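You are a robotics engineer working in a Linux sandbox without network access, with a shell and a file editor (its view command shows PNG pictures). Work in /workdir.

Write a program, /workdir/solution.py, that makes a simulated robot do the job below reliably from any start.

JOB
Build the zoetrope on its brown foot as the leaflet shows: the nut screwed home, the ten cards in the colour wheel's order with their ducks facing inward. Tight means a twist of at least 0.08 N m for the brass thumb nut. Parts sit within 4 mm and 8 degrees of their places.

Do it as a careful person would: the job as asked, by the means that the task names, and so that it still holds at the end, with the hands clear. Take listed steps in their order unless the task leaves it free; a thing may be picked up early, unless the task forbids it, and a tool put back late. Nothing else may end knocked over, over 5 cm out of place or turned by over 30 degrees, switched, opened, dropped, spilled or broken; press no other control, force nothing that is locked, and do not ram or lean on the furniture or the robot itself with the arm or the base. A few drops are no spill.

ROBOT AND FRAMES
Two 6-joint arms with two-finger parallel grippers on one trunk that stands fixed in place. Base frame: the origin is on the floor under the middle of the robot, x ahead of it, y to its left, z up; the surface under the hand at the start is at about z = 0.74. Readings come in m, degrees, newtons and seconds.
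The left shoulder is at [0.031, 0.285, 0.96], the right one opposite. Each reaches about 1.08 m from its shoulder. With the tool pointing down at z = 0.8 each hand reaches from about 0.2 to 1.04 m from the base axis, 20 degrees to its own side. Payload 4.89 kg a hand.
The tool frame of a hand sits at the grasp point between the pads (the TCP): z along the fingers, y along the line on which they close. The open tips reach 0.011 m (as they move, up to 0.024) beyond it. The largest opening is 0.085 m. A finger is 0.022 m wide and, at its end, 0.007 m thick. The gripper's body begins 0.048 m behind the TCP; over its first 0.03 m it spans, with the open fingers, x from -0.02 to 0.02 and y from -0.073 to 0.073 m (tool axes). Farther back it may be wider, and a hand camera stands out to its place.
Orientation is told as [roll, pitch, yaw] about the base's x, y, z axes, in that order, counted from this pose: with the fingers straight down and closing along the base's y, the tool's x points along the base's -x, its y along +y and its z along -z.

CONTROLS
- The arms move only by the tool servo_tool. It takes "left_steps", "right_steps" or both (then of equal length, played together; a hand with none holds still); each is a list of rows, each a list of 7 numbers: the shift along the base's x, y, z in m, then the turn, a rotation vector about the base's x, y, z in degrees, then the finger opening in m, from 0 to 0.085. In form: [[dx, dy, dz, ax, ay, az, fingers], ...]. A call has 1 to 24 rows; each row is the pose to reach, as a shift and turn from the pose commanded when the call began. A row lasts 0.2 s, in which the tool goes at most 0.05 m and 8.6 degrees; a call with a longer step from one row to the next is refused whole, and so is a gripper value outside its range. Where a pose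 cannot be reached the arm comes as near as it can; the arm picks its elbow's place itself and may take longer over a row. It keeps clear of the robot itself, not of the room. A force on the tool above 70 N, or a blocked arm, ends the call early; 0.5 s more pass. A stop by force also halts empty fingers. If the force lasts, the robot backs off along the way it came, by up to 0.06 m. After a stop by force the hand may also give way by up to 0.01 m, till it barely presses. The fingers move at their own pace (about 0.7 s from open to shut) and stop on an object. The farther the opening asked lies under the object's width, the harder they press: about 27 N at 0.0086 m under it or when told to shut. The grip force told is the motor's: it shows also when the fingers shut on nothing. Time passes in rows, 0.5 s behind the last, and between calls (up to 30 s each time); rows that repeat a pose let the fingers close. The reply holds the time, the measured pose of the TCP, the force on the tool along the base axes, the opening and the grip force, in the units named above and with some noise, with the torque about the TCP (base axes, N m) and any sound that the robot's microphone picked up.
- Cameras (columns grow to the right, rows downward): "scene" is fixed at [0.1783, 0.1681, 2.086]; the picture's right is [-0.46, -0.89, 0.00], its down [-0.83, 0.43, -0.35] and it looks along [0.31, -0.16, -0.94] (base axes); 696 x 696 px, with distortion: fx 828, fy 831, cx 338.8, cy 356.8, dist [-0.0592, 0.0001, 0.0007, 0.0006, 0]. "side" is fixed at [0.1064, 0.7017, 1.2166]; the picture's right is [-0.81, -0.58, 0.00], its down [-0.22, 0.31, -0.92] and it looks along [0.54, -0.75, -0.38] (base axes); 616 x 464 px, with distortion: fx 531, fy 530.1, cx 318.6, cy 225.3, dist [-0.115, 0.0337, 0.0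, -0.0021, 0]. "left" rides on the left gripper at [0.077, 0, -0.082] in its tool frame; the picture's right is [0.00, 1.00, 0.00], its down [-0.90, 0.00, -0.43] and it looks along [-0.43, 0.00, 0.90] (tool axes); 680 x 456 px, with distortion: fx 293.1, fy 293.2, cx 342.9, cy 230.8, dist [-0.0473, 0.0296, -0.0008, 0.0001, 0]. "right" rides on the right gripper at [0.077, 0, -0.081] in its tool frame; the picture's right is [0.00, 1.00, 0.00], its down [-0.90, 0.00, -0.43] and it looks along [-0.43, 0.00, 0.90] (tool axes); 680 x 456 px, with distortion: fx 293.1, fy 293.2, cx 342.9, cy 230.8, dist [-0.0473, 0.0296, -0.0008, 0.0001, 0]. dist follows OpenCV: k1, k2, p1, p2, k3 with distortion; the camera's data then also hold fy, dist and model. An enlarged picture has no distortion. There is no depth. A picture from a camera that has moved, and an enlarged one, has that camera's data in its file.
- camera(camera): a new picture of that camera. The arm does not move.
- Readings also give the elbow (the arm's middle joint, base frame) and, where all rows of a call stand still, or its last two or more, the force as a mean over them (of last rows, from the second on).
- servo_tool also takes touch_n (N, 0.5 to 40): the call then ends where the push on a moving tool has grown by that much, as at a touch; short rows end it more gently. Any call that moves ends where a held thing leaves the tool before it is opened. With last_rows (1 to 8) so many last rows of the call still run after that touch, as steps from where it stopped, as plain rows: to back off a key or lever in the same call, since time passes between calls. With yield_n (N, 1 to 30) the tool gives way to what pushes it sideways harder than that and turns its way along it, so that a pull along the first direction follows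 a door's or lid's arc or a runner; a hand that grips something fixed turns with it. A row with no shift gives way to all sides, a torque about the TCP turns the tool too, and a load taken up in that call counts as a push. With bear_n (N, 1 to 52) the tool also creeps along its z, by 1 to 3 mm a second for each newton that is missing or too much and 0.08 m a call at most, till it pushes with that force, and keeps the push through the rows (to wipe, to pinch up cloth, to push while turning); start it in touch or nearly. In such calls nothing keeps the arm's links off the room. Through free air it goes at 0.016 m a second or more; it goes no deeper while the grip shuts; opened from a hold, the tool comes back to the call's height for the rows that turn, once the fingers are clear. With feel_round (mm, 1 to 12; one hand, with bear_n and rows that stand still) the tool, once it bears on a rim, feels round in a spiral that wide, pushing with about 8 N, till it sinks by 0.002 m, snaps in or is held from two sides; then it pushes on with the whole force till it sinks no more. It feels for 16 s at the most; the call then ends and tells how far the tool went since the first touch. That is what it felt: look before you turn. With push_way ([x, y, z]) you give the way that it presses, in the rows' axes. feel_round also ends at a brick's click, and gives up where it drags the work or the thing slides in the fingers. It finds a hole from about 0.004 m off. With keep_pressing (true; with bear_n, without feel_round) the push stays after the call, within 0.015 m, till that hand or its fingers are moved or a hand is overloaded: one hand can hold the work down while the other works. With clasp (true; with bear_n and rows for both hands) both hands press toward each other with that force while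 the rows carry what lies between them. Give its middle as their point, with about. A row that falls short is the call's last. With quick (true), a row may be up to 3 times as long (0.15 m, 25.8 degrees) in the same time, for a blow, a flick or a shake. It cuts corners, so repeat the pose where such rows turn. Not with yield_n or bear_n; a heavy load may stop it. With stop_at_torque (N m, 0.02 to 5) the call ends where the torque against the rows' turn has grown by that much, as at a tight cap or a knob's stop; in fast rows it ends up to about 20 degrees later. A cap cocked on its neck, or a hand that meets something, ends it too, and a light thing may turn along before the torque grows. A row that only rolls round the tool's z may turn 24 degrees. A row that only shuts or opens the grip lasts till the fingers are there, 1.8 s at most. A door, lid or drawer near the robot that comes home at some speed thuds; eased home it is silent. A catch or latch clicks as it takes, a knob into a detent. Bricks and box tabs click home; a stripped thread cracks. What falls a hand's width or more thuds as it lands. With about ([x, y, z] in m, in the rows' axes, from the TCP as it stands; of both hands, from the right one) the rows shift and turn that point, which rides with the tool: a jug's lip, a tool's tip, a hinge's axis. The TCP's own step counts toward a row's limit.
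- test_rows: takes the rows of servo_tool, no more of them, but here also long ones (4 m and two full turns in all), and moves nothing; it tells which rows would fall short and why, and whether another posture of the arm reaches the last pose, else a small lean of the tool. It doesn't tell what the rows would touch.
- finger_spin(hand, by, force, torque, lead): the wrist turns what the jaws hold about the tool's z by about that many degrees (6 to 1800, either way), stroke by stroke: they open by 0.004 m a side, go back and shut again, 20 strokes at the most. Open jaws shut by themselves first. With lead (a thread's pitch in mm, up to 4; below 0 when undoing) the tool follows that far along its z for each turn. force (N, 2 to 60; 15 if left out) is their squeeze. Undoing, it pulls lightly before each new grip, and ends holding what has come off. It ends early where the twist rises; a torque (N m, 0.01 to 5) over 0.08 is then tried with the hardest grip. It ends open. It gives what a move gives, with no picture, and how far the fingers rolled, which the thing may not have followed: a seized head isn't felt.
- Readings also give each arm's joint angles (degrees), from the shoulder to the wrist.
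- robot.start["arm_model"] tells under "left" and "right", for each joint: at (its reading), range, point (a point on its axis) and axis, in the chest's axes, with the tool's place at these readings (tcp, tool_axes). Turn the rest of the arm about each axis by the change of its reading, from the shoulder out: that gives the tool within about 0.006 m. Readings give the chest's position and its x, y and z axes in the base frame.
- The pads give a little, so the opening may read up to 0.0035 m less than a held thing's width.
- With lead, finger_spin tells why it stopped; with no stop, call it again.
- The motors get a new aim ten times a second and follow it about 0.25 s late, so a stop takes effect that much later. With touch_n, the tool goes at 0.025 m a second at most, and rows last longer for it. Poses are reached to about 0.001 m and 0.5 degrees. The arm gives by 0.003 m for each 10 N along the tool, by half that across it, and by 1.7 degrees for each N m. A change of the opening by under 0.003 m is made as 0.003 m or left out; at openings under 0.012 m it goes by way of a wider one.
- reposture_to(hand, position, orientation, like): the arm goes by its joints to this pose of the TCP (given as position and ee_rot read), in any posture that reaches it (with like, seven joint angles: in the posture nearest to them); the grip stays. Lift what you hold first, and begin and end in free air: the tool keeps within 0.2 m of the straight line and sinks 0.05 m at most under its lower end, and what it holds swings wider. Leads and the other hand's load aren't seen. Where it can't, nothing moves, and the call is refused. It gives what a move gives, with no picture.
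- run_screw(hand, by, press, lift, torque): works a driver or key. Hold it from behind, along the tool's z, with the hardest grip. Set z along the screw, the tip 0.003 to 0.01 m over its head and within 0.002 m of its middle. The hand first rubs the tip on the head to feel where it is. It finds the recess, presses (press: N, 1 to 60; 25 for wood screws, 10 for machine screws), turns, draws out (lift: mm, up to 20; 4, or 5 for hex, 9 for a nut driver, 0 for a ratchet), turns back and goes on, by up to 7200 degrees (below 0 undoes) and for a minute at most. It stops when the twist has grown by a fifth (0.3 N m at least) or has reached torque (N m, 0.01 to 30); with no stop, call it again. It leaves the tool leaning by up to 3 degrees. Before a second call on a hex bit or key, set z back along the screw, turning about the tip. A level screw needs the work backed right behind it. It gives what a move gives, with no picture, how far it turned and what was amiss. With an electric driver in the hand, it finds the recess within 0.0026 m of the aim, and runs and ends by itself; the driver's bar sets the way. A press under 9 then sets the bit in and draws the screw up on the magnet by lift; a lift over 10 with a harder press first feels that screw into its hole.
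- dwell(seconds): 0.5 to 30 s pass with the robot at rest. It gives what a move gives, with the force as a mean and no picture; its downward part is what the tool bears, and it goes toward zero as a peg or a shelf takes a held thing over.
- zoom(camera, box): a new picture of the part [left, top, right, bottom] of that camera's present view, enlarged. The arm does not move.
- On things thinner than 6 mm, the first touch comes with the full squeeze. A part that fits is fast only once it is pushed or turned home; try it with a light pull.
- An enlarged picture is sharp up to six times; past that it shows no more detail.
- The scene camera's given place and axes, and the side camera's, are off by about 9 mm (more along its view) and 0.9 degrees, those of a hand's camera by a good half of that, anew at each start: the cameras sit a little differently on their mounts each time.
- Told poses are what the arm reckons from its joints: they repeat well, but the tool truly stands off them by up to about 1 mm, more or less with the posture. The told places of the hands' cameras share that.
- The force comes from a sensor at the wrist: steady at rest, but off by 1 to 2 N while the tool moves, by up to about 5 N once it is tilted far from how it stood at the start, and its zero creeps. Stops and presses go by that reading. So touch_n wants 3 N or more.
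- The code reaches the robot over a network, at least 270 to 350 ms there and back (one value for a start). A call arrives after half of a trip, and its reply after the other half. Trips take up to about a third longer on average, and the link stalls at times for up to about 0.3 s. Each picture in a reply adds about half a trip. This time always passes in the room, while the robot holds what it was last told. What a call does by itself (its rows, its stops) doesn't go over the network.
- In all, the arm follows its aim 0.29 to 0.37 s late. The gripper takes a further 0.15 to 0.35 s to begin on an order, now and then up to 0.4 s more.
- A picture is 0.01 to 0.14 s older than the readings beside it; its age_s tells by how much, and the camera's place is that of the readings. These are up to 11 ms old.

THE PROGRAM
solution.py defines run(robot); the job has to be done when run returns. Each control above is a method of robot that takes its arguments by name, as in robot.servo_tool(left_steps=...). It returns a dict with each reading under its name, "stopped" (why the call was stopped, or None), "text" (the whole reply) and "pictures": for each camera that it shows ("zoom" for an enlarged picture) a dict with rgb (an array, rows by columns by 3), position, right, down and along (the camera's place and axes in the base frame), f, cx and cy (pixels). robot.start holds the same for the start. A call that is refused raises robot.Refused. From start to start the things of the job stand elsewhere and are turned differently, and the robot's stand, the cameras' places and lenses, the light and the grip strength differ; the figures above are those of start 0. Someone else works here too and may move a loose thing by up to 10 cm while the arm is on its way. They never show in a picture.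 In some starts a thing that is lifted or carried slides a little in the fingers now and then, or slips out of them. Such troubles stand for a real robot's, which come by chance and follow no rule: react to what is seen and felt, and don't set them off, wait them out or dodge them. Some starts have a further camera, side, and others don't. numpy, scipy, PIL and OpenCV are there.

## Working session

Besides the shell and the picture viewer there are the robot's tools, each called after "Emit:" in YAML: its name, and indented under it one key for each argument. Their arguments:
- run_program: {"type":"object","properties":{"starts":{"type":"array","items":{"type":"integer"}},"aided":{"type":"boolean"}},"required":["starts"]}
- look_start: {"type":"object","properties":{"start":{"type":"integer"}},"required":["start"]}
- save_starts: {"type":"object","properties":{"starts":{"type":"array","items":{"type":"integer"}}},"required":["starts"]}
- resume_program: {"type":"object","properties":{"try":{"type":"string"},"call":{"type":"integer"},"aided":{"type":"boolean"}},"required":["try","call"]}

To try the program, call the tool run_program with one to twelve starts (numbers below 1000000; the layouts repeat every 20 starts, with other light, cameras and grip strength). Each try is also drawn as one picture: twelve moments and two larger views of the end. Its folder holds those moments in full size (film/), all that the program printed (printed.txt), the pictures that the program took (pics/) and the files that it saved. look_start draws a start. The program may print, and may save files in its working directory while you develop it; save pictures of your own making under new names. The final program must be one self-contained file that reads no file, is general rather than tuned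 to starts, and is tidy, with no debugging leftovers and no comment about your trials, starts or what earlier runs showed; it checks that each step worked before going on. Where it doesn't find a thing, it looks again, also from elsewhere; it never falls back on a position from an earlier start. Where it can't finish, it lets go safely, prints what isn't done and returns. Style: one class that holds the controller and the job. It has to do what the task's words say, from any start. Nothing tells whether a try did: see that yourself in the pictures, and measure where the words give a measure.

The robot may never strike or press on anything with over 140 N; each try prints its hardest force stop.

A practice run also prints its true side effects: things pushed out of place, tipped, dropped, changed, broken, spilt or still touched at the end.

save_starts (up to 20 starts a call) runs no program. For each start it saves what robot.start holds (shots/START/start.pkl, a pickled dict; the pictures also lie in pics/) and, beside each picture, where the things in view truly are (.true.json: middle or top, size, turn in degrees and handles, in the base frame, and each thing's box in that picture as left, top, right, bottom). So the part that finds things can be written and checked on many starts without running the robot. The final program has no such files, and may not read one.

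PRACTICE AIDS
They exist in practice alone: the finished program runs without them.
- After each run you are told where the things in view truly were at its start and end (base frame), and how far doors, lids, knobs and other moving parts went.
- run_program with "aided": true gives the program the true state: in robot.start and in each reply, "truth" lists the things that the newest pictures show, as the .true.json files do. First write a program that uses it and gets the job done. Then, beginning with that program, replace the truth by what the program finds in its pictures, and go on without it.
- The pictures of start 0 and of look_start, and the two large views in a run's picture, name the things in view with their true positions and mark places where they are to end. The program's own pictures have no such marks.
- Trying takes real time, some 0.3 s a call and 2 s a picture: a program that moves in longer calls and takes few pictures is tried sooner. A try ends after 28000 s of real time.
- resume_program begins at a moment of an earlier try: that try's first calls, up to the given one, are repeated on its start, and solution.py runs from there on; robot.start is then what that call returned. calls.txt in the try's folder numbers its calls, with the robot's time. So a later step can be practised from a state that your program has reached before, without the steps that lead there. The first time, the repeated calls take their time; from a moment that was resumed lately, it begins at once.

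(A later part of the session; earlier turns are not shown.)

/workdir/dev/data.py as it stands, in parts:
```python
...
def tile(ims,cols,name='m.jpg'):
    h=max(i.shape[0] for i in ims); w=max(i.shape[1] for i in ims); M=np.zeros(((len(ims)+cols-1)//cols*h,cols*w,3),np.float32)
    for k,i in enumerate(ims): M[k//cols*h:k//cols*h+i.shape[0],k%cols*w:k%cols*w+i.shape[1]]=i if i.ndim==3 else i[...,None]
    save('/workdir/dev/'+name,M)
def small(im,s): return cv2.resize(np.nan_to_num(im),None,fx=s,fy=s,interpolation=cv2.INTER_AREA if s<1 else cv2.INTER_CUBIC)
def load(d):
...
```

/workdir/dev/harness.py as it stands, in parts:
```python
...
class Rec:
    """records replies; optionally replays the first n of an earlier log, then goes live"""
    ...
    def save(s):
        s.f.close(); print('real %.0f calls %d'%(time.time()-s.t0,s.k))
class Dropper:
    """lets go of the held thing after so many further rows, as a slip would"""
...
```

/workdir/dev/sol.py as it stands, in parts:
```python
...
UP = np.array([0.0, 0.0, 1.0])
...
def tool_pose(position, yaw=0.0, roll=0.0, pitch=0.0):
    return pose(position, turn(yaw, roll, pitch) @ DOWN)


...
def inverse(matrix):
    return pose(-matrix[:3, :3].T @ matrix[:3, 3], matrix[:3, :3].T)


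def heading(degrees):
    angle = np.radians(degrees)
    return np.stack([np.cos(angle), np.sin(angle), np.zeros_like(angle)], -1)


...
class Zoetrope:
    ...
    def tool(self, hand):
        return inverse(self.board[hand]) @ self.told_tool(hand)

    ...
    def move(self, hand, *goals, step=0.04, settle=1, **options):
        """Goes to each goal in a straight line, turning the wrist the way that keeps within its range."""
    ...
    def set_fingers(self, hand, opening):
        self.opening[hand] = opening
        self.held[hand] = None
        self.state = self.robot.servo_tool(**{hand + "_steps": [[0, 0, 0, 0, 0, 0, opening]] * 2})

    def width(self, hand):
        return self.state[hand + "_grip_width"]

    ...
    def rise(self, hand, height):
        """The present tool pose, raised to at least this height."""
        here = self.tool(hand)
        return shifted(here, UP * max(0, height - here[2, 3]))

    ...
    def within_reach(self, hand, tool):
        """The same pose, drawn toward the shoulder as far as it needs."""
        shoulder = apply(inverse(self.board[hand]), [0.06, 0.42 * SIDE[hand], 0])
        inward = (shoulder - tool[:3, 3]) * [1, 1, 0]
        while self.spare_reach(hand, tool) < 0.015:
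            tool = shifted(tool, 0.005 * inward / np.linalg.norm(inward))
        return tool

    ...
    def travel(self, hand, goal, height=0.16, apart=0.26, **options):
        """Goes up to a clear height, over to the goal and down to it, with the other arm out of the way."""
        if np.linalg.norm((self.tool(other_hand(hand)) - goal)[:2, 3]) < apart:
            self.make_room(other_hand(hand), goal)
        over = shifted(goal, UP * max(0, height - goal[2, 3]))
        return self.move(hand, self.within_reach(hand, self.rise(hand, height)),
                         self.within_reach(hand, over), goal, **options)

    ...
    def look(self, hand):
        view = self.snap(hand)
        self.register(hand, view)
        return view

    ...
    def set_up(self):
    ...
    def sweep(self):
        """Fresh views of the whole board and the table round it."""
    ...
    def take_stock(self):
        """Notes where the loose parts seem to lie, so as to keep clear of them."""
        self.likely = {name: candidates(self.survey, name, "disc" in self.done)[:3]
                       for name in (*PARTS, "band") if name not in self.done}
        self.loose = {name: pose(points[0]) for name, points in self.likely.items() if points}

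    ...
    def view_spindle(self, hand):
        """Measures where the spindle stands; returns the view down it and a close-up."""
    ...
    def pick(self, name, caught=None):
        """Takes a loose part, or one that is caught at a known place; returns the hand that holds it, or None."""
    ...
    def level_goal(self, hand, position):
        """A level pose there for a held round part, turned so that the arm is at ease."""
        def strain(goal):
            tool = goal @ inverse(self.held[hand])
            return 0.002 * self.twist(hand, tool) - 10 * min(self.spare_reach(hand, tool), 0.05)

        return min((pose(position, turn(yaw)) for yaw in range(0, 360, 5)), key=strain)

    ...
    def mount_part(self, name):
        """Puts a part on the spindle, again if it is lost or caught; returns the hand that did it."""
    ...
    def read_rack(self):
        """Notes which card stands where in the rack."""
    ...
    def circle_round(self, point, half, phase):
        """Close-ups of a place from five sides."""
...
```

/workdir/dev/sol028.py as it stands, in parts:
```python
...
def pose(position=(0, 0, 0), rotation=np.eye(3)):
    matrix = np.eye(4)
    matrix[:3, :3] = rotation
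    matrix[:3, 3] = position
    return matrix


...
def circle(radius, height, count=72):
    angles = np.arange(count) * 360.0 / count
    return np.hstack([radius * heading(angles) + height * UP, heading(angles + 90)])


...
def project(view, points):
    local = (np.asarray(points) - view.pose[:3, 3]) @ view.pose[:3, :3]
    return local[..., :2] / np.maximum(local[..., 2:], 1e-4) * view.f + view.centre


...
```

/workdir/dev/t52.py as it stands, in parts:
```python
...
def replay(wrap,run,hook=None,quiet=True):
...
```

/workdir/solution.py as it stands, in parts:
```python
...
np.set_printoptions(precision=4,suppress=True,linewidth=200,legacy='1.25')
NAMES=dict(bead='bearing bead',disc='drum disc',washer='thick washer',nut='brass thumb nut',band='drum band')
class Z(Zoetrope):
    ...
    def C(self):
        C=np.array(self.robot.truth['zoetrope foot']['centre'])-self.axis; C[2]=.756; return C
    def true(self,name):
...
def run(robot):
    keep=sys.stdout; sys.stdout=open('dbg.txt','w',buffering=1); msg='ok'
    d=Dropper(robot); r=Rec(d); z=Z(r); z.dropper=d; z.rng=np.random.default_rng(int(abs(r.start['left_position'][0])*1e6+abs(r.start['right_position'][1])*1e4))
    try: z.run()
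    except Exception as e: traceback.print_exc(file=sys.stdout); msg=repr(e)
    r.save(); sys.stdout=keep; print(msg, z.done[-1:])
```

```bash
cd /workdir/runs; for n in bead disc washer nut; do echo $n; grep -h "on spindle $n" 01[2-9]*/dbg.txt 02*/dbg.txt | sed 's/.*on spindle [a-z]* \[ *\([^]]*\)\] tilt [0-9.]* share \([0-9.]*\).*/\1 \2/' | awk '$4>0.05{printf "%s/%s ", $3,$4}'; echo; done; for n in bead disc washer nut band; do echo measure $n; grep -h "measure $n" 01[2-9]*/dbg.txt 02[0-1]*/dbg.txt | sed 's/.*share \([0-9.]*\).*/\1/' | sort -n | head -30 | tr '\n' ' '; echo; done; grep -n "cand bead" 028_start2018/dbg.txt
```

```text
bead
26.6/1.00 27.2/1.00 26.4/1.00 26.3/1.00 26.5/1.00 26.2/1.00 26.3/1.00 26.6/1.00 26./1.00 26.3/1.00 26.5/1.00 26.6/1.00 26.3/1.00 26.7/1.00 26.8/1.00 26.1/1.00 26./1.00 26.9/1.00 26.4/1.00 26.5/1.00 26.6/1.00 27.1/1.00 26.3/1.00 27.5/1.00 26.6/1.00 26.6/1.00 26.9/1.00 26.2/1.00 27./1.00 27.1/1.00 26.1/1.00 26.4/1.00 26.2/1.00 26.9/1.00 27./1.00 26.8/1.00 27.1/1.00 26.9/1.00 26.8/1.00 26.1/1.00 27./1.00 26.3/1.00 26.1/1.00 27.1/1.00 26.6/1.00 26.7/1.00 26.5/1.00 27.4/1.00 26.8/1.00 
disc
39.6/0.70 39.7/0.53 39.6/0.65 39.8/0.83 40.4/0.58 39.7/0.80 39.7/0.76 39.7/0.74 39.9/0.84 39.7/0.72 39.7/0.72 39.6/0.67 39.7/0.77 39.6/0.64 39.5/0.59 39.8/0.83 39.6/0.68 39.7/0.61 39.7/0.78 39.6/0.71 40.1/0.67 39.7/0.72 39.5/0.61 68.4/0.46 39.6/0.63 39.7/0.72 39.7/0.59 39.7/0.73 39.8/0.53 39.8/0.84 39.8/0.85 39.7/0.77 39.7/0.80 39.9/0.63 39.9/0.59 39.5/0.57 39.7/0.64 39.4/0.56 39.4/0.57 87.1/0.11 39.7/0.75 39.8/0.85 39.7/0.78 39.6/0.61 39.8/0.85 34.8/0.09 26.9/0.51 43.9/0.07 39.7/0.61 39.6/0.70 39.7/0.66 89.2/0.15 
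washer
79.3/1.00 79.1/1.00 79.4/0.97 79.3/0.94 79.3/0.92 80.1/0.96 79.3/0.94 79.5/0.83 79.3/0.96 79.4/0.96 79.2/0.92 79.5/0.96 79.4/0.81 80.3/0.88 79.3/0.96 79.6/0.92 79.2/1.00 79.3/1.00 79.4/1.00 79.4/0.88 79.6/0.94 79.2/1.00 73./0.31 79.4/0.88 82.7/0.43 82.8/0.46 
nut
94./0.61 89.7/0.72 95.2/0.67 87.9/0.54 95.4/0.64 89.4/0.61 94.2/0.61 88.2/0.61 95.7/0.61 89.4/0.69 94.1/0.61 89.6/0.58 95.1/0.60 89.9/0.72 95.8/0.72 89.7/0.72 95.7/0.72 88.6/0.49 94.9/0.62 88.6/0.50 95.1/0.50 87.7/0.53 100.5/0.72 100.6/0.72 100.5/0.72 100.5/0.72 100.5/0.72 100.8/0.72 100.6/0.72 100.7/0.72 100.5/0.71 100.4/0.64 100.5/0.72 100.6/0.72 100.1/0.68 100.2/0.68 99.3/0.61 99.7/0.64 99.8/0.60 99.1/0.61 100.7/0.72 100.7/0.72 96.3/0.79 90.4/0.75 95.8/0.93 88.6/0.61 95.9/0.96 88.4/0.64 94.7/0.71 88.9/0.71 96.2/0.81 88.2/0.62 94.7/0.65 
measure bead
0.85 0.89 0.89 0.91 0.91 0.93 0.94 0.94 0.94 0.95 0.95 0.95 0.95 0.95 0.96 0.96 0.96 0.96 0.96 0.96 0.97 0.97 0.97 0.97 0.97 0.97 0.97 0.97 0.97 0.97 
measure disc
0.08 0.54 0.56 0.56 0.59 0.59 0.59 0.60 0.60 0.62 0.62 0.63 0.65 0.65 0.66 0.67 0.67 0.68 0.69 0.69 0.70 0.70 0.70 0.71 0.71 0.72 0.74 0.74 0.75 0.76 
measure washer
0.10 0.10 0.10 0.12 0.12 0.13 0.14 0.14 0.15 0.15 0.15 0.18 0.94 0.94 0.94 0.94 0.94 0.94 0.94 0.94 0.95 0.95 0.95 0.95 0.95 0.96 0.96 0.96 0.96 0.96 
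measure nut
0.06 0.07 0.07 0.08 0.11 0.13 0.13 0.15 0.17 0.18 0.19 0.21 0.21 0.22 0.25 0.26 0.29 0.34 0.34 0.34 0.35 0.36 0.36 0.39 0.39 0.40 0.41 0.41 0.44 0.44 
measure band
0.62 0.62 0.62 0.63 0.64 0.65 0.65 0.65 0.67 0.69 0.71 0.72 0.73 0.73 0.74 0.74 0.75 0.77 0.78 0.78 0.79 0.82 0.83 0.83 0.84 0.86 
2:   cand bead [([121.0, 139.0], 0.0, 0.94), ([57.0, -175.0], 0.016, 0.29), ([64.0, -244.0], 0.0, 0.28)]
18:   cand bead [([-54.0, 332.0], 0.0, 0.28), ([-61.0, 275.0], 0.0, 0.23), ([-22.0, 339.0], 0.0, 0.22)]
21:   cand bead [([-176.0, 239.0], -0.016, 0.39), ([-176.0, 216.0], -0.016, 0.35), ([-236.0, 179.0], -0.016, 0.34)]
27:   cand bead [([-236.0, 179.0], -0.016, 0.46), ([-208.0, 255.0], -0.016, 0.43), ([-238.0, 193.0], -0.016, 0.42)]
30:   cand bead [([-207.0, 256.0], -0.016, 0.46), ([-236.0, 179.0], -0.016, 0.45), ([-215.0, 144.0], -0.016, 0.43)]
33:   cand bead [([-235.0, 180.0], -0.016, 0.49), ([-234.0, 222.0], -0.016, 0.37), ([-147.0, 291.0], 0.0, 0.35)]
36:   cand bead [([-176.0, 239.0], -0.016, 0.38), ([-176.0, 216.0], -0.016, 0.35), ([-176.0, 183.0], -0.016, 0.34)]
42:   cand bead [([-155.0, 264.0], 0.0, 0.57), ([-215.0, 143.0], -0.016, 0.45), ([-236.0, 179.0], -0.016, 0.41)]
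45:   cand bead [([-207.0, 256.0], -0.016, 0.46), ([-236.0, 179.0], -0.016, 0.46), ([-215.0, 144.0], -0.016, 0.44)]
48:   cand bead [([-207.0, 258.0], -0.016, 0.46), ([-177.0, 269.0], -0.016, 0.44), ([-228.0, 235.0], -0.016, 0.43)]
```

```bash
cd /workdir/dev; cat > t53.py <<'EOF'
from t52 import *
import data,pickle,copy
K=[]
def hook(z,G):
    old=z.sweep
    def f(): old(); K.append(list(z.survey)); raise EOFError('x')
    z.sweep=f
z,G=replay('wrap028','028_start2018',hook)
ims=[]
for v in K[0]:
    im=v.rgb.copy()
    for p,c in (([-.141,-.172,.01],(0,255,0)),([-.176,.239,-.002],(255,0,0)),([-.236,.179,-.002],(255,0,0))):
        u=data.project(v,np.array(p)); data.cv2.circle(im,tuple(np.clip(u,-999,999).astype(int).tolist()),22,c,2)
    ims.append(data.small(im,.55))
data.tile(ims,4)
EOF
python3 t53.py
```

```text
x
```

View /workdir/dev/m.jpg

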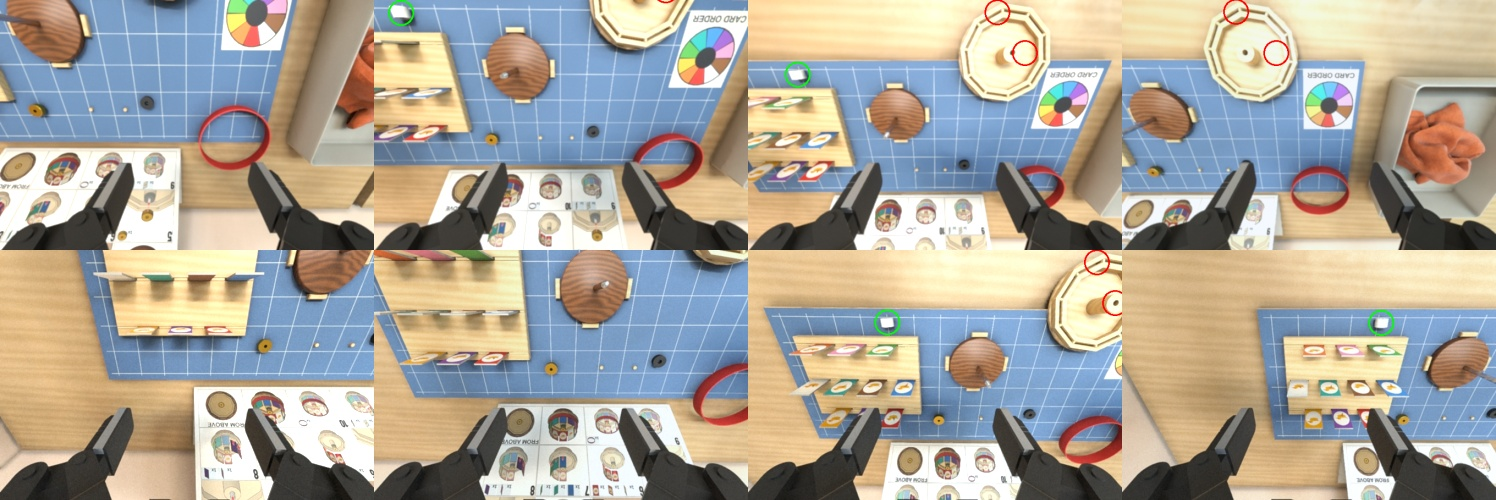

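```bash
cd /workdir/dev; cp sol.py sol028b.py; cat > wrap029.py <<'EOF'
import sys, traceback, pickle, copy
sys.path.insert(0,'/workdir/dev')
from sol028b import *
from harness import Rec, Dropper
np.set_printoptions(precision=4,suppress=True,linewidth=200,legacy='1.25')
NAMES=dict(bead='bearing bead',disc='drum disc',washer='thick washer',nut='brass thumb nut',band='drum band')
def pk(v):
    v=copy.copy(v); v.rgb=cv2.imencode('.png',np.clip(v.rgb*.7,0,255).round().astype(np.uint8))[1]; v.hidden=cv2.imencode('.png',v.hidden.astype(np.uint8))[1]; return v
class Z(Zoetrope):
    def true(self,name):
        t=self.robot.truth.get(NAMES[name]); return t and {**t,'p':np.array(t['centre'])-self.C}
    def build(self):
        self.set_up(); self.read_rack()
        self.travel("right", self.within_reach("right", tool_pose([0.09, -0.2, 0.23])))
        self.survey.append(self.look("right")); self.take_stock(); self.view_spindle("right")
        self.C=np.array(self.robot.truth['zoetrope foot']['centre'])-self.axis; self.C[2]=.756
        R=self.rng; where={}
        for name in ('bead','disc')[:int(R.choice([0,1,2,2]))]: self.mount_part(name); self.done.append(name)
        names=[n for n in ('bead','washer','nut','disc','band') if n not in self.done and (n!='band' or 'disc' in self.done)]
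        for name in names:
            try: hand=self.pick(name) or self.pick(name)
            except RuntimeError as e: print(e); continue
            if hand is None: continue
            big=name in('disc','band')
            p=self.axis+R.uniform(.025 if big else 0,.07 if big else .15)*heading(R.uniform(0,180) if big else R.uniform(-100,100))+(.125 if name!='band' else .14)*UP
            if name=='band': tool=self.level_goal(hand,p)@inverse(self.held[hand])
            else: tool=self.within_reach(hand,tool_pose(p+.04*UP,R.uniform(-60,60),0,0 if big else R.uniform(-44,-25)))
            self.travel(hand,tool,tool[2,3],settle=2); self.set_fingers(hand,self.width(hand)+.014); where[name]=p
            self.move(hand,self.rise(hand,.2))
        self.sweep(); out=dict(sweep=[pk(v) for v in self.survey],done=list(self.done),rack=self.rack,axis=self.axis,board=self.board,mount=self.mount,parts={})
        for name,p in where.items():
            t=self.true(name); q=t['p']+R.normal(0,.006,3); big=name in('disc','band')
            wide=self.circle_round(p*[1,1,0],.14,12); near=self.circle_round(q,.11 if big else .05,-12); t=self.true(name)
            print('TRUE',name,(t['p']*1000).round(),t['yaw'],t['tilt'],'from',(p*1000).round())
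            out['parts'][name]=(t,p*[1,1,0],[pk(v) for v in wide],q,[pk(v) for v in near])
        pickle.dump(out,open('fallen.pkl','wb'))
def run(robot):
    keep=sys.stdout; sys.stdout=open('dbg.txt','w',buffering=1); msg='ok'
    d=Dropper(robot); r=Rec(d); z=Z(r); z.dropper=d; z.rng=np.random.default_rng(int(abs(r.start['left_position'][0])*1e6+abs(r.start['right_position'][1])*1e4))
    try: z.run()
    except Exception as e: traceback.print_exc(file=sys.stdout); msg=repr(e)
    r.save(); sys.stdout=keep; print(msg, z.done[-1:])
EOF
cp wrap029.py ../solution.py
```

```text
(no output)
```

Emit:
run_program:
  starts: [2018,2028,2052,2092,2077,2048,2016,2040,2047,2053]
  aided: true

```text
start 2018: the program ran to its end; ended at 446 s after 236 calls; force stops 0; side effects: none; picture: runs/029_start2018/film.png
truly, at the start (base frame, m): bearing bead middle [0.951, 0.074, 0.763], turned -139.0 degrees; drum disc middle [0.657, 0.133, 0.775], turned -98.0 degrees; picture card middle [0.88, -0.24, 0.796], turned -90.0 degrees; picture card middle [0.73, -0.36, 0.796], turned -90.0 degrees; picture card middle [0.88, -0.36, 0.796], turned -90.0 degrees; picture card middle [0.73, -0.24, 0.796], turned -90.0 degrees; picture card middle [0.805, -0.33, 0.796], turned -90.0 degrees; picture card middle [0.805, -0.21, 0.796], turned -90.0 degrees; picture card middle [0.88, -0.3, 0.796], turned -90.0 degrees; picture card middle [0.73, -0.3, 0.796], turned -90.0 degrees; picture card middle [0.805, -0.27, 0.796], turned -90.0 degrees; picture card middle [0.805, -0.39, 0.796], turned -90.0 degrees; drum band middle [0.98, 0.261, 0.768], turned 65.0 degrees; thick washer middle [0.9, 0.081, 0.76], turned 89.0 degrees; brass thumb nut middle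 [0.915, -0.14, 0.763], turned 139.0 degrees; zoetrope foot middle [0.77, -0.065, 0.807], turned -90.0 degrees
truly, at the end (base frame, m): bearing bead middle [0.77, -0.065, 0.789], turned -136.0 degrees; drum disc middle [0.77, -0.065, 0.816], turned -115.0 degrees; picture card middle [0.88, -0.24, 0.796], turned -90.0 degrees; picture card middle [0.73, -0.36, 0.796], turned -90.0 degrees; picture card middle [0.88, -0.36, 0.796], turned -90.0 degrees; picture card middle [0.73, -0.24, 0.796], turned -90.0 degrees; picture card middle [0.805, -0.33, 0.796], turned -90.0 degrees; picture card middle [0.805, -0.21, 0.796], turned -90.0 degrees; picture card middle [0.88, -0.3, 0.796], turned -90.0 degrees; picture card middle [0.73, -0.3, 0.796], turned -90.0 degrees; picture card middle [0.805, -0.27, 0.796], turned -90.0 degrees; picture card middle [0.805, -0.39, 0.796], turned -90.0 degrees; drum band middle [0.772, -0.013, 0.809], turned -3.0 degrees; thick washer middle [0.922, -0.012, 0.76], turned 22.0 degrees; brass thumb nut middle [0.841, -0.161, 0.763], turned -83.0 degrees; orange t-shirt middle [0.844, 0.507, 0.778], its own corners (two of the hem, then the upper outer ends) [[0.8, 0.522, 0.745], [0.855, 0.525, 0.745], [0.943, 0.526, 0.745], [0.799, 0.456, 0.745]], the middle of its top edge [0.873, 0.505, 0.801], 19% lying open
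ok ['disc']

start 2028: the program ran to its end; ended at 485 s after 258 calls; force stops 0; side effects: none; picture: runs/029_start2028/film.png
truly, at the start (base frame, m): bearing bead middle [0.698, 0.154, 0.763], turned -46.0 degrees; drum disc middle [0.504, 0.213, 0.774], turned 117.0 degrees; picture card middle [0.73, -0.14, 0.796], turned -90.0 degrees; picture card middle [0.58, -0.26, 0.796], turned -90.0 degrees; picture card middle [0.73, -0.26, 0.796], turned -90.0 degrees; picture card middle [0.58, -0.14, 0.796], turned -90.0 degrees; picture card middle [0.655, -0.23, 0.796], turned -90.0 degrees; picture card middle [0.655, -0.11, 0.796], turned -90.0 degrees; picture card middle [0.73, -0.2, 0.796], turned -90.0 degrees; picture card middle [0.58, -0.2, 0.796], turned -90.0 degrees; picture card middle [0.655, -0.17, 0.796], turned -90.0 degrees; picture card middle [0.655, -0.29, 0.796], turned -90.0 degrees; drum band middle [0.76, 0.335, 0.768], turned -90.0 degrees; thick washer middle [0.817, -0.033, 0.76], turned 36.0 degrees; brass thumb nut middle [0.71, 0.226, 0.763], turned 162.0 degrees; zoetrope foot middle [0.62, 0.035, 0.807], turned -90.0 degrees
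truly, at the end (base frame, m): bearing bead middle [0.62, 0.035, 0.789], turned -51.0 degrees; drum disc middle [0.62, 0.035, 0.816], turned 102.0 degrees; picture card middle [0.73, -0.14, 0.796], turned -90.0 degrees; picture card middle [0.58, -0.26, 0.796], turned -90.0 degrees; picture card middle [0.73, -0.26, 0.796], turned -90.0 degrees; picture card middle [0.58, -0.14, 0.796], turned -90.0 degrees; picture card middle [0.655, -0.23, 0.796], turned -90.0 degrees; picture card middle [0.655, -0.11, 0.796], turned -90.0 degrees; picture card middle [0.73, -0.2, 0.796], turned -90.0 degrees; picture card middle [0.58, -0.2, 0.796], turned -90.0 degrees; picture card middle [0.655, -0.17, 0.796], turned -90.0 degrees; picture card middle [0.655, -0.29, 0.796], turned -90.0 degrees; drum band middle [0.595, 0.076, 0.81], turned -121.0 degrees; thick washer middle [0.64, 0.006, 0.804], turned -158.0 degrees; brass thumb nut middle [0.677, 0.057, 0.817], turned 66.0 degrees; orange t-shirt middle [0.694, 0.607, 0.778], its own corners (two of the hem, then the upper outer ends) [[0.65, 0.622, 0.745], [0.705, 0.625, 0.745], [0.793, 0.626, 0.745], [0.649, 0.555, 0.745]], the middle of its top edge [0.724, 0.605, 0.801], 19% lying open
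ok ['disc']

start 2052: the program ran to its end; ended at 386 s after 211 calls; force stops 0; side effects: none; picture: runs/029_start2052/film.png
truly, at the start (base frame, m): bearing bead middle [0.842, -0.056, 0.763], turned 94.0 degrees; drum disc middle [0.556, 0.232, 0.776], turned 73.0 degrees; picture card middle [0.73, -0.14, 0.796], turned -90.0 degrees; picture card middle [0.58, -0.26, 0.796], turned -90.0 degrees; picture card middle [0.73, -0.26, 0.796], turned -90.0 degrees; picture card middle [0.58, -0.14, 0.796], turned -90.0 degrees; picture card middle [0.655, -0.23, 0.796], turned -90.0 degrees; picture card middle [0.655, -0.11, 0.796], turned -90.0 degrees; picture card middle [0.73, -0.2, 0.796], turned -90.0 degrees; picture card middle [0.58, -0.2, 0.796], turned -90.0 degrees; picture card middle [0.655, -0.17, 0.796], turned -90.0 degrees; picture card middle [0.655, -0.29, 0.796], turned -90.0 degrees; drum band middle [0.76, 0.335, 0.768], turned -90.0 degrees; thick washer middle [0.731, -0.035, 0.76], turned 173.0 degrees; brass thumb nut middle [0.721, 0.164, 0.763], turned 37.0 degrees; zoetrope foot middle [0.62, 0.035, 0.807], turned -90.0 degrees
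truly, at the end (base frame, m): bearing bead middle [0.62, 0.035, 0.789], turned 107.0 degrees; drum disc middle [0.59, 0.066, 0.832], turned 71.0 degrees; picture card middle [0.73, -0.14, 0.796], turned -90.0 degrees; picture card middle [0.58, -0.26, 0.796], turned -90.0 degrees; picture card middle [0.73, -0.26, 0.796], turned -90.0 degrees; picture card middle [0.58, -0.14, 0.796], turned -90.0 degrees; picture card middle [0.655, -0.23, 0.796], turned -90.0 degrees; picture card middle [0.655, -0.11, 0.796], turned -90.0 degrees; picture card middle [0.73, -0.2, 0.796], turned -90.0 degrees; picture card middle [0.58, -0.2, 0.796], turned -90.0 degrees; picture card middle [0.655, -0.17, 0.796], turned -90.0 degrees; picture card middle [0.655, -0.29, 0.796], turned -90.0 degrees; drum band middle [0.76, 0.335, 0.768], turned -90.0 degrees; thick washer middle [0.765, 0.065, 0.76], turned -1.0 degrees; brass thumb nut middle [0.715, 0.104, 0.769], turned 154.0 degrees; orange t-shirt middle [0.694, 0.607, 0.778], its own corners (two of the hem, then the upper outer ends) [[0.65, 0.622, 0.745], [0.705, 0.625, 0.745], [0.793, 0.626, 0.745], [0.649, 0.555, 0.745]], the middle of its top edge [0.724, 0.605, 0.801], 19% lying open
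ok ['bead']

start 2092: the program ran to its end; ended at 425 s after 223 calls; force stops 0; side effects: none; picture: runs/029_start2092/film.png
truly, at the start (base frame, m): bearing bead middle [0.842, -0.056, 0.763], turned 94.0 degrees; drum disc middle [0.556, 0.232, 0.776], turned 73.0 degrees; picture card middle [0.73, -0.14, 0.796], turned -90.0 degrees; picture card middle [0.58, -0.26, 0.796], turned -90.0 degrees; picture card middle [0.73, -0.26, 0.796], turned -90.0 degrees; picture card middle [0.58, -0.14, 0.796], turned -90.0 degrees; picture card middle [0.655, -0.23, 0.796], turned -90.0 degrees; picture card middle [0.655, -0.11, 0.796], turned -90.0 degrees; picture card middle [0.73, -0.2, 0.796], turned -90.0 degrees; picture card middle [0.58, -0.2, 0.796], turned -90.0 degrees; picture card middle [0.655, -0.17, 0.796], turned -90.0 degrees; picture card middle [0.655, -0.29, 0.796], turned -90.0 degrees; drum band middle [0.76, 0.335, 0.768], turned -90.0 degrees; thick washer middle [0.731, -0.035, 0.76], turned 173.0 degrees; brass thumb nut middle [0.721, 0.164, 0.763], turned 37.0 degrees; zoetrope foot middle [0.62, 0.035, 0.807], turned -90.0 degrees
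truly, at the end (base frame, m): bearing bead middle [0.62, 0.035, 0.789], turned 106.0 degrees; drum disc middle [0.678, 0.072, 0.823], turned 93.0 degrees; picture card middle [0.73, -0.14, 0.796], turned -90.0 degrees; picture card middle [0.58, -0.26, 0.796], turned -90.0 degrees; picture card middle [0.73, -0.26, 0.796], turned -90.0 degrees; picture card middle [0.58, -0.14, 0.796], turned -90.0 degrees; picture card middle [0.655, -0.23, 0.796], turned -90.0 degrees; picture card middle [0.655, -0.11, 0.796], turned -90.0 degrees; picture card middle [0.73, -0.2, 0.796], turned -90.0 degrees; picture card middle [0.58, -0.2, 0.796], turned -90.0 degrees; picture card middle [0.655, -0.17, 0.796], turned -90.0 degrees; picture card middle [0.655, -0.29, 0.796], turned -90.0 degrees; drum band middle [0.76, 0.335, 0.768], turned -90.0 degrees; thick washer middle [0.786, 0.182, 0.76], turned -179.0 degrees; brass thumb nut middle [0.782, -0.002, 0.763], turned 166.0 degrees; orange t-shirt middle [0.694, 0.607, 0.778], its own corners (two of the hem, then the upper outer ends) [[0.65, 0.622, 0.745], [0.705, 0.625, 0.745], [0.793, 0.626, 0.745], [0.649, 0.555, 0.745]], the middle of its top edge [0.724, 0.605, 0.801], 19% lying open
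ok ['bead']

start 2077: the program ran to its end; ended at 445 s after 220 calls; force stops 0; side effects: none; picture: runs/029_start2077/film.png
truly, at the start (base frame, m): bearing bead middle [0.755, -0.01, 0.763], turned -90.0 degrees; drum disc middle [0.66, 0.18, 0.776], turned -90.0 degrees; picture card middle [0.78, -0.19, 0.796], turned -90.0 degrees; picture card middle [0.63, -0.31, 0.796], turned -90.0 degrees; picture card middle [0.78, -0.31, 0.796], turned -90.0 degrees; picture card middle [0.63, -0.19, 0.796], turned -90.0 degrees; picture card middle [0.705, -0.28, 0.796], turned -90.0 degrees; picture card middle [0.705, -0.16, 0.796], turned -90.0 degrees; picture card middle [0.78, -0.25, 0.796], turned -90.0 degrees; picture card middle [0.63, -0.25, 0.796], turned -90.0 degrees; picture card middle [0.705, -0.22, 0.796], turned -90.0 degrees; picture card middle [0.705, -0.34, 0.796], turned -90.0 degrees; drum band middle [0.81, 0.285, 0.768], turned -90.0 degrees; thick washer middle [0.862, -0.102, 0.76], turned 136.0 degrees; brass thumb nut middle [0.882, -0.161, 0.763], turned -160.0 degrees; zoetrope foot middle [0.67, -0.015, 0.807], turned -90.0 degrees
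truly, at the end (base frame, m): bearing bead middle [0.669, -0.015, 0.789], turned 138.0 degrees; drum disc middle [0.66, -0.057, 0.832], turned -119.0 degrees; picture card middle [0.78, -0.19, 0.796], turned -90.0 degrees; picture card middle [0.63, -0.31, 0.796], turned -90.0 degrees; picture card middle [0.78, -0.31, 0.796], turned -90.0 degrees; picture card middle [0.63, -0.19, 0.796], turned -90.0 degrees; picture card middle [0.705, -0.28, 0.796], turned -90.0 degrees; picture card middle [0.705, -0.16, 0.796], turned -90.0 degrees; picture card middle [0.78, -0.25, 0.796], turned -90.0 degrees; picture card middle [0.63, -0.25, 0.796], turned -90.0 degrees; picture card middle [0.705, -0.22, 0.796], turned -90.0 degrees; picture card middle [0.705, -0.34, 0.796], turned -90.0 degrees; drum band middle [0.81, 0.286, 0.768], turned -90.0 degrees; thick washer middle [0.769, 0.199, 0.76], turned -13.0 degrees; brass thumb nut middle [0.689, 0.065, 0.763], turned -136.0 degrees; orange t-shirt middle [0.744, 0.557, 0.778], its own corners (two of the hem, then the upper outer ends) [[0.7, 0.572, 0.745], [0.755, 0.575, 0.745], [0.843, 0.576, 0.745], [0.699, 0.506, 0.745]], the middle of its top edge [0.773, 0.555, 0.801], 19% lying open
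ok ['bead']

start 2048: the program ran to its end; ended at 432 s after 233 calls; force stops 0; side effects: none; picture: runs/029_start2048/film.png
truly, at the start (base frame, m): bearing bead middle [0.698, 0.154, 0.763], turned -46.0 degrees; drum disc middle [0.504, 0.213, 0.774], turned 117.0 degrees; picture card middle [0.73, -0.14, 0.796], turned -90.0 degrees; picture card middle [0.58, -0.26, 0.796], turned -90.0 degrees; picture card middle [0.73, -0.26, 0.796], turned -90.0 degrees; picture card middle [0.58, -0.14, 0.796], turned -90.0 degrees; picture card middle [0.655, -0.23, 0.796], turned -90.0 degrees; picture card middle [0.655, -0.11, 0.796], turned -90.0 degrees; picture card middle [0.73, -0.2, 0.796], turned -90.0 degrees; picture card middle [0.58, -0.2, 0.796], turned -90.0 degrees; picture card middle [0.655, -0.17, 0.796], turned -90.0 degrees; picture card middle [0.655, -0.29, 0.796], turned -90.0 degrees; drum band middle [0.76, 0.335, 0.768], turned -90.0 degrees; thick washer middle [0.817, -0.033, 0.76], turned 36.0 degrees; brass thumb nut middle [0.71, 0.226, 0.763], turned 162.0 degrees; zoetrope foot middle [0.62, 0.035, 0.807], turned -90.0 degrees
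truly, at the end (base frame, m): bearing bead middle [0.728, 0.154, 0.766], turned 54.0 degrees; drum disc middle [0.603, 0.078, 0.831], turned -174.0 degrees; picture card middle [0.73, -0.14, 0.796], turned -90.0 degrees; picture card middle [0.58, -0.26, 0.796], turned -90.0 degrees; picture card middle [0.73, -0.26, 0.796], turned -90.0 degrees; picture card middle [0.58, -0.14, 0.796], turned -90.0 degrees; picture card middle [0.655, -0.23, 0.796], turned -90.0 degrees; picture card middle [0.655, -0.11, 0.796], turned -90.0 degrees; picture card middle [0.73, -0.2, 0.796], turned -90.0 degrees; picture card middle [0.58, -0.2, 0.796], turned -90.0 degrees; picture card middle [0.655, -0.17, 0.796], turned -90.0 degrees; picture card middle [0.655, -0.29, 0.796], turned -90.0 degrees; drum band middle [0.76, 0.335, 0.768], turned -90.0 degrees; thick washer middle [0.756, 0.009, 0.76], turned 5.0 degrees; brass thumb nut middle [0.716, -0.001, 0.763], turned 96.0 degrees; orange t-shirt middle [0.694, 0.607, 0.778], its own corners (two of the hem, then the upper outer ends) [[0.65, 0.622, 0.745], [0.705, 0.625, 0.745], [0.793, 0.626, 0.745], [0.649, 0.555, 0.745]], the middle of its top edge [0.724, 0.605, 0.801], 19% lying open
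ok []

start 2016: the program ran to its end; ended at 459 s after 231 calls; force stops 0; side effects: none; picture: runs/029_start2016/film.png
truly, at the start (base frame, m): bearing bead middle [0.837, -0.064, 0.763], turned 9.0 degrees; drum disc middle [0.51, 0.131, 0.775], turned -62.0 degrees; picture card middle [0.73, -0.24, 0.796], turned -90.0 degrees; picture card middle [0.58, -0.36, 0.796], turned -90.0 degrees; picture card middle [0.73, -0.36, 0.796], turned -90.0 degrees; picture card middle [0.58, -0.24, 0.796], turned -90.0 degrees; picture card middle [0.655, -0.33, 0.796], turned -90.0 degrees; picture card middle [0.655, -0.21, 0.796], turned -90.0 degrees; picture card middle [0.73, -0.3, 0.796], turned -90.0 degrees; picture card middle [0.58, -0.3, 0.796], turned -90.0 degrees; picture card middle [0.655, -0.27, 0.796], turned -90.0 degrees; picture card middle [0.655, -0.39, 0.796], turned -90.0 degrees; drum band middle [0.787, 0.268, 0.768], turned 51.0 degrees; thick washer middle [0.744, -0.141, 0.76], turned 110.0 degrees; brass thumb nut middle [0.822, 0.058, 0.763], turned 46.0 degrees; zoetrope foot middle [0.62, -0.065, 0.807], turned -90.0 degrees
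truly, at the end (base frame, m): bearing bead middle [0.62, -0.065, 0.789], turned -15.0 degrees; drum disc middle [0.62, -0.065, 0.816], turned -68.0 degrees; picture card middle [0.73, -0.24, 0.796], turned -90.0 degrees; picture card middle [0.58, -0.36, 0.796], turned -90.0 degrees; picture card middle [0.73, -0.36, 0.796], turned -90.0 degrees; picture card middle [0.58, -0.24, 0.796], turned -90.0 degrees; picture card middle [0.655, -0.33, 0.796], turned -90.0 degrees; picture card middle [0.655, -0.21, 0.796], turned -90.0 degrees; picture card middle [0.73, -0.3, 0.796], turned -90.0 degrees; picture card middle [0.58, -0.3, 0.796], turned -90.0 degrees; picture card middle [0.655, -0.27, 0.796], turned -90.0 degrees; picture card middle [0.655, -0.39, 0.796], turned -90.0 degrees; drum band middle [0.584, -0.031, 0.81], turned -23.0 degrees; thick washer middle [0.81, -0.142, 0.768], turned -57.0 degrees; brass thumb nut middle [0.743, -0.053, 0.763], turned 37.0 degrees; orange t-shirt middle [0.694, 0.507, 0.778], its own corners (two of the hem, then the upper outer ends) [[0.65, 0.522, 0.745], [0.705, 0.525, 0.745], [0.793, 0.526, 0.745], [0.649, 0.455, 0.745]], the middle of its top edge [0.724, 0.505, 0.801], 19% lying open
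ok ['disc']

start 2040: the program ran to its end; ended at 476 s after 251 calls; force stops 0; side effects: none; picture: runs/029_start2040/film.png
truly, at the start (base frame, m): bearing bead middle [0.73, -0.04, 0.763], turned -109.0 degrees; drum disc middle [0.524, 0.173, 0.776], turned 31.0 degrees; picture card middle [0.73, -0.19, 0.796], turned -90.0 degrees; picture card middle [0.58, -0.31, 0.796], turned -90.0 degrees; picture card middle [0.73, -0.31, 0.796], turned -90.0 degrees; picture card middle [0.58, -0.19, 0.796], turned -90.0 degrees; picture card middle [0.655, -0.28, 0.796], turned -90.0 degrees; picture card middle [0.655, -0.16, 0.796], turned -90.0 degrees; picture card middle [0.73, -0.25, 0.796], turned -90.0 degrees; picture card middle [0.58, -0.25, 0.796], turned -90.0 degrees; picture card middle [0.655, -0.22, 0.796], turned -90.0 degrees; picture card middle [0.655, -0.34, 0.796], turned -90.0 degrees; drum band middle [0.791, 0.331, 0.768], turned -8.0 degrees; thick washer middle [0.786, -0.201, 0.76], turned -75.0 degrees; brass thumb nut middle [0.824, -0.012, 0.763], turned -144.0 degrees; zoetrope foot middle [0.62, -0.015, 0.807], turned -90.0 degrees
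truly, at the end (base frame, m): bearing bead middle [0.62, -0.015, 0.789], turned -97.0 degrees; drum disc middle [0.62, -0.015, 0.816], turned 24.0 degrees; picture card middle [0.73, -0.19, 0.796], turned -90.0 degrees; picture card middle [0.58, -0.31, 0.796], turned -90.0 degrees; picture card middle [0.73, -0.31, 0.796], turned -90.0 degrees; picture card middle [0.58, -0.19, 0.796], turned -90.0 degrees; picture card middle [0.655, -0.28, 0.796], turned -90.0 degrees; picture card middle [0.655, -0.16, 0.796], turned -90.0 degrees; picture card middle [0.73, -0.25, 0.796], turned -90.0 degrees; picture card middle [0.58, -0.25, 0.796], turned -90.0 degrees; picture card middle [0.655, -0.22, 0.796], turned -90.0 degrees; picture card middle [0.655, -0.34, 0.796], turned -90.0 degrees; drum band middle [0.657, 0.022, 0.809], turned -83.0 degrees; thick washer middle [0.66, -0.014, 0.804], turned 173.0 degrees; brass thumb nut middle [0.749, 0.041, 0.763], turned 29.0 degrees; orange t-shirt middle [0.694, 0.557, 0.778], its own corners (two of the hem, then the upper outer ends) [[0.65, 0.572, 0.745], [0.705, 0.575, 0.745], [0.793, 0.576, 0.745], [0.649, 0.505, 0.745]], the middle of its top edge [0.724, 0.555, 0.801], 19% lying open
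ok ['disc']

start 2047: the program ran to its end; ended at 450 s after 234 calls; force stops 0; side effects: none; picture: runs/029_start2047/film.png
truly, at the start (base frame, m): bearing bead middle [0.692, 0.1, 0.763], turned -4.0 degrees; drum disc middle [0.522, 0.244, 0.776], turned 101.0 degrees; picture card middle [0.68, -0.14, 0.796], turned -90.0 degrees; picture card middle [0.53, -0.26, 0.796], turned -90.0 degrees; picture card middle [0.68, -0.26, 0.796], turned -90.0 degrees; picture card middle [0.53, -0.14, 0.796], turned -90.0 degrees; picture card middle [0.605, -0.23, 0.796], turned -90.0 degrees; picture card middle [0.605, -0.11, 0.796], turned -90.0 degrees; picture card middle [0.68, -0.2, 0.796], turned -90.0 degrees; picture card middle [0.53, -0.2, 0.796], turned -90.0 degrees; picture card middle [0.605, -0.17, 0.796], turned -90.0 degrees; picture card middle [0.605, -0.29, 0.796], turned -90.0 degrees; drum band middle [0.776, 0.368, 0.767], turned -136.0 degrees; thick washer middle [0.66, -0.028, 0.76], turned 3.0 degrees; brass thumb nut middle [0.676, 0.182, 0.763], turned -80.0 degrees; zoetrope foot middle [0.57, 0.035, 0.807], turned -90.0 degrees
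truly, at the end (base frame, m): bearing bead middle [0.57, 0.035, 0.789], turned 34.0 degrees; drum disc middle [0.57, 0.035, 0.816], turned 87.0 degrees; picture card middle [0.68, -0.14, 0.796], turned -90.0 degrees; picture card middle [0.53, -0.26, 0.796], turned -90.0 degrees; picture card middle [0.68, -0.26, 0.796], turned -90.0 degrees; picture card middle [0.53, -0.14, 0.796], turned -90.0 degrees; picture card middle [0.605, -0.23, 0.796], turned -90.0 degrees; picture card middle [0.605, -0.11, 0.796], turned -90.0 degrees; picture card middle [0.68, -0.2, 0.796], turned -90.0 degrees; picture card middle [0.53, -0.2, 0.796], turned -90.0 degrees; picture card middle [0.605, -0.17, 0.796], turned -90.0 degrees; picture card middle [0.605, -0.29, 0.796], turned -90.0 degrees; drum band middle [0.524, 0.054, 0.811], turned -116.0 degrees; thick washer middle [0.605, -0.051, 0.768], turned 99.0 degrees; brass thumb nut middle [0.668, 0.059, 0.763], turned -31.0 degrees; orange t-shirt middle [0.644, 0.607, 0.778], its own corners (two of the hem, then the upper outer ends) [[0.6, 0.622, 0.745], [0.655, 0.625, 0.745], [0.743, 0.626, 0.745], [0.599, 0.555, 0.745]], the middle of its top edge [0.674, 0.605, 0.801], 19% lying open
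ok ['disc']

start 2053: the program ran to its end; ended at 468 s after 240 calls; force stops 0; side effects: none; picture: runs/029_start2053/film.png
truly, at the start (base frame, m): bearing bead middle [0.711, -0.1, 0.763], turned -124.0 degrees; drum disc middle [0.54, 0.179, 0.776], turned 106.0 degrees; picture card middle [0.73, -0.19, 0.796], turned -90.0 degrees; picture card middle [0.58, -0.31, 0.796], turned -90.0 degrees; picture card middle [0.73, -0.31, 0.796], turned -90.0 degrees; picture card middle [0.58, -0.19, 0.796], turned -90.0 degrees; picture card middle [0.655, -0.28, 0.796], turned -90.0 degrees; picture card middle [0.655, -0.16, 0.796], turned -90.0 degrees; picture card middle [0.73, -0.25, 0.796], turned -90.0 degrees; picture card middle [0.58, -0.25, 0.796], turned -90.0 degrees; picture card middle [0.655, -0.22, 0.796], turned -90.0 degrees; picture card middle [0.655, -0.34, 0.796], turned -90.0 degrees; drum band middle [0.831, 0.292, 0.768], turned -92.0 degrees; thick washer middle [0.836, 0.112, 0.76], turned -178.0 degrees; brass thumb nut middle [0.772, -0.134, 0.763], turned 30.0 degrees; zoetrope foot middle [0.62, -0.015, 0.807], turned -90.0 degrees
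truly, at the end (base frame, m): bearing bead middle [0.701, 0.151, 0.766], turned -80.0 degrees; drum disc middle [0.656, 0.03, 0.827], turned 144.0 degrees; picture card middle [0.73, -0.19, 0.796], turned -90.0 degrees; picture card middle [0.58, -0.31, 0.796], turned -90.0 degrees; picture card middle [0.73, -0.31, 0.796], turned -90.0 degrees; picture card middle [0.58, -0.19, 0.796], turned -90.0 degrees; picture card middle [0.655, -0.28, 0.796], turned -90.0 degrees; picture card middle [0.655, -0.16, 0.796], turned -90.0 degrees; picture card middle [0.73, -0.25, 0.796], turned -90.0 degrees; picture card middle [0.58, -0.25, 0.796], turned -90.0 degrees; picture card middle [0.655, -0.22, 0.796], turned -90.0 degrees; picture card middle [0.655, -0.34, 0.796], turned -90.0 degrees; drum band middle [0.873, 0.301, 0.764], turned -105.0 degrees; thick washer middle [0.713, -0.097, 0.76], turned 73.0 degrees; brass thumb nut middle [0.796, 0.436, 0.753], turned 164.0 degrees; orange t-shirt middle [0.694, 0.557, 0.778], its own corners (two of the hem, then the upper outer ends) [[0.65, 0.572, 0.745], [0.705, 0.575, 0.745], [0.793, 0.576, 0.745], [0.649, 0.506, 0.745]], the middle of its top edge [0.723, 0.555, 0.801], 19% lying open
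ok []
```

```bash
cd /workdir/dev; grep -h -e TRUE -e Error -e "not found" ../runs/029_*/dbg.txt | cut -c1-90 | sort | tr '\n' ';'; cat > fal.py <<'EOF'
from data import *
import copy
def up(v):
    v=copy.copy(v); v.rgb=cv2.imdecode(v.rgb,1).astype(np.float32)/.7; v.hidden=cv2.imdecode(v.hidden,0).astype(np.float32); return v
def cases(pat='029_*'):
    for d in sorted(glob.glob('/workdir/runs/'+pat+'/fallen.pkl')):
        D=pickle.load(open(d,'rb')); s=d.split('start')[1].split('/')[0]
        for name,(t,p,wide,q,near) in D['parts'].items():
            yield SimpleNamespace(s=s,name=name,t=t,p=p,q=q,wide=lambda w=wide:[up(v) for v in w],near=lambda w=near:[up(v) for v in w],sweep=lambda w=D['sweep']:[up(v) for v in w],D=D)
def crop(v,p,half,size=150,im=None):
    u=project(v,p); r=half*v.f/((p-v.pose[:3,3])@v.pose[:3,2]); k=size/2/r
    return cv2.warpAffine(v.rgb if im is None else im,np.array([[k,0,size/2-k*u[0]],[0,k,size/2-k*u[1]]]),(size,size))
if __name__=='__main__':
    ims=[]
    for c in cases():
        if c.name in('disc','band') or (c.t['tilt']<5 and c.t['p'][2]<.01) or c.name!='nut' and c.t['tilt']>175 and c.t['p'][2]<.01: continue
        V=c.near(); ims+=[crop(v,c.t['p'],.024,130) for v in V]; print(c.s,c.name,c.t['tilt'],end='; ')
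    tile(ims,10)
EOF
python3 fal.py
```

```text
TRUE band [-106.   19.   55.] -116.0 38 from [-119.   19.  140.];TRUE band [-23.  37.  53.] -83.0 35 from [-34.  26. 140.];TRUE band [-58.  52.  53.] -3.0 36 from [-61.  46. 140.];TRUE band [-85.  41.  54.] -121.0 37 from [-97.  50. 140.];TRUE band [-96.  34.  54.] -23.0 36 from [-108.   41.  140.];TRUE bead [ 21. 166.  10.] -80.0 90 from [-57.  22. 125.];TRUE bead [ 48. 119.  10.] 54.0 90 from [-60.   1. 125.];TRUE disc [-2. 37. 67.] 93.0 42 from [ -5.  31. 125.];TRUE disc [-24.  45.  71.] 144.0 47 from [-31.  42. 125.];TRUE disc [-70. -42.  76.] -119.0 56 from [-76.  32. 125.];TRUE disc [-77.  43.  75.] -174.0 54 from [-74.  36. 125.];TRUE disc [-90.  31.  76.] 71.0 56 from [-86.  22. 125.];TRUE nut [ 11. -96.   7.] -83.0 180 from [-31. -55. 125.];TRUE nut [ 36. -36.   7.] 96.0 0 from [ 24. -17. 125.];TRUE nut [-3. 22. 61.] 66.0 1 from [-15.  37. 125.];TRUE nut [-41.  80.   7.] -136.0 0 from [-65.  75. 125.];TRUE nut [102. -37.   7.] 166.0 180 from [ 51. -61. 125.];TRUE nut [116. 451.  -3.] 164.0 90 from [-55.  68. 125.];TRUE nut [35. 69. 13.] 154.0 90 from [ -8.  51. 125.];TRUE nut [38. 24.  7.] -31.0 0 from [ 30.   9. 125.];TRUE nut [63. 12.  7.] 37.0 0 from [ 46.  18. 125.];TRUE nut [69. 56.  7.] 29.0 180 from [ 20.  27. 125.];TRUE washer [ 33. -82.   4.] 73.0 0 from [ -19. -104.  125.];TRUE washer [ 39. 214.   4.] -13.0 180 from [-49.   9. 125.];TRUE washer [ 76. -26.   4.] 5.0 0 from [ 56. -14. 125.];TRUE washer [-20.   1.  48.] 173.0 0 from [-30.   8. 125.];TRUE washer [-25. -86.  12.] 99.0 90 from [-39. -61. 125.];TRUE washer [-40. -29.  48.] -158.0 1 from [-20.  28. 125.];TRUE washer [106. 147.   4.] -179.0 0 from [ 75.  57. 125.];TRUE washer [130. -77.  12.] -57.0 90 from [ 50.  34. 125.];TRUE washer [85. 30.  4.]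 -1.0 0 from [-17. -24. 125.];TRUE washer [92. 53.  4.] 22.0 0 from [ 13.  96. 125.];2016 washer 90; 2018 nut 180; 2028 washer 1; 2028 nut 1; 2040 washer 0; 2040 nut 180; 2047 washer 90; 2048 bead 90; 2052 nut 90; 2053 bead 90; 2053 nut 90; 2092 nut 180; 
```

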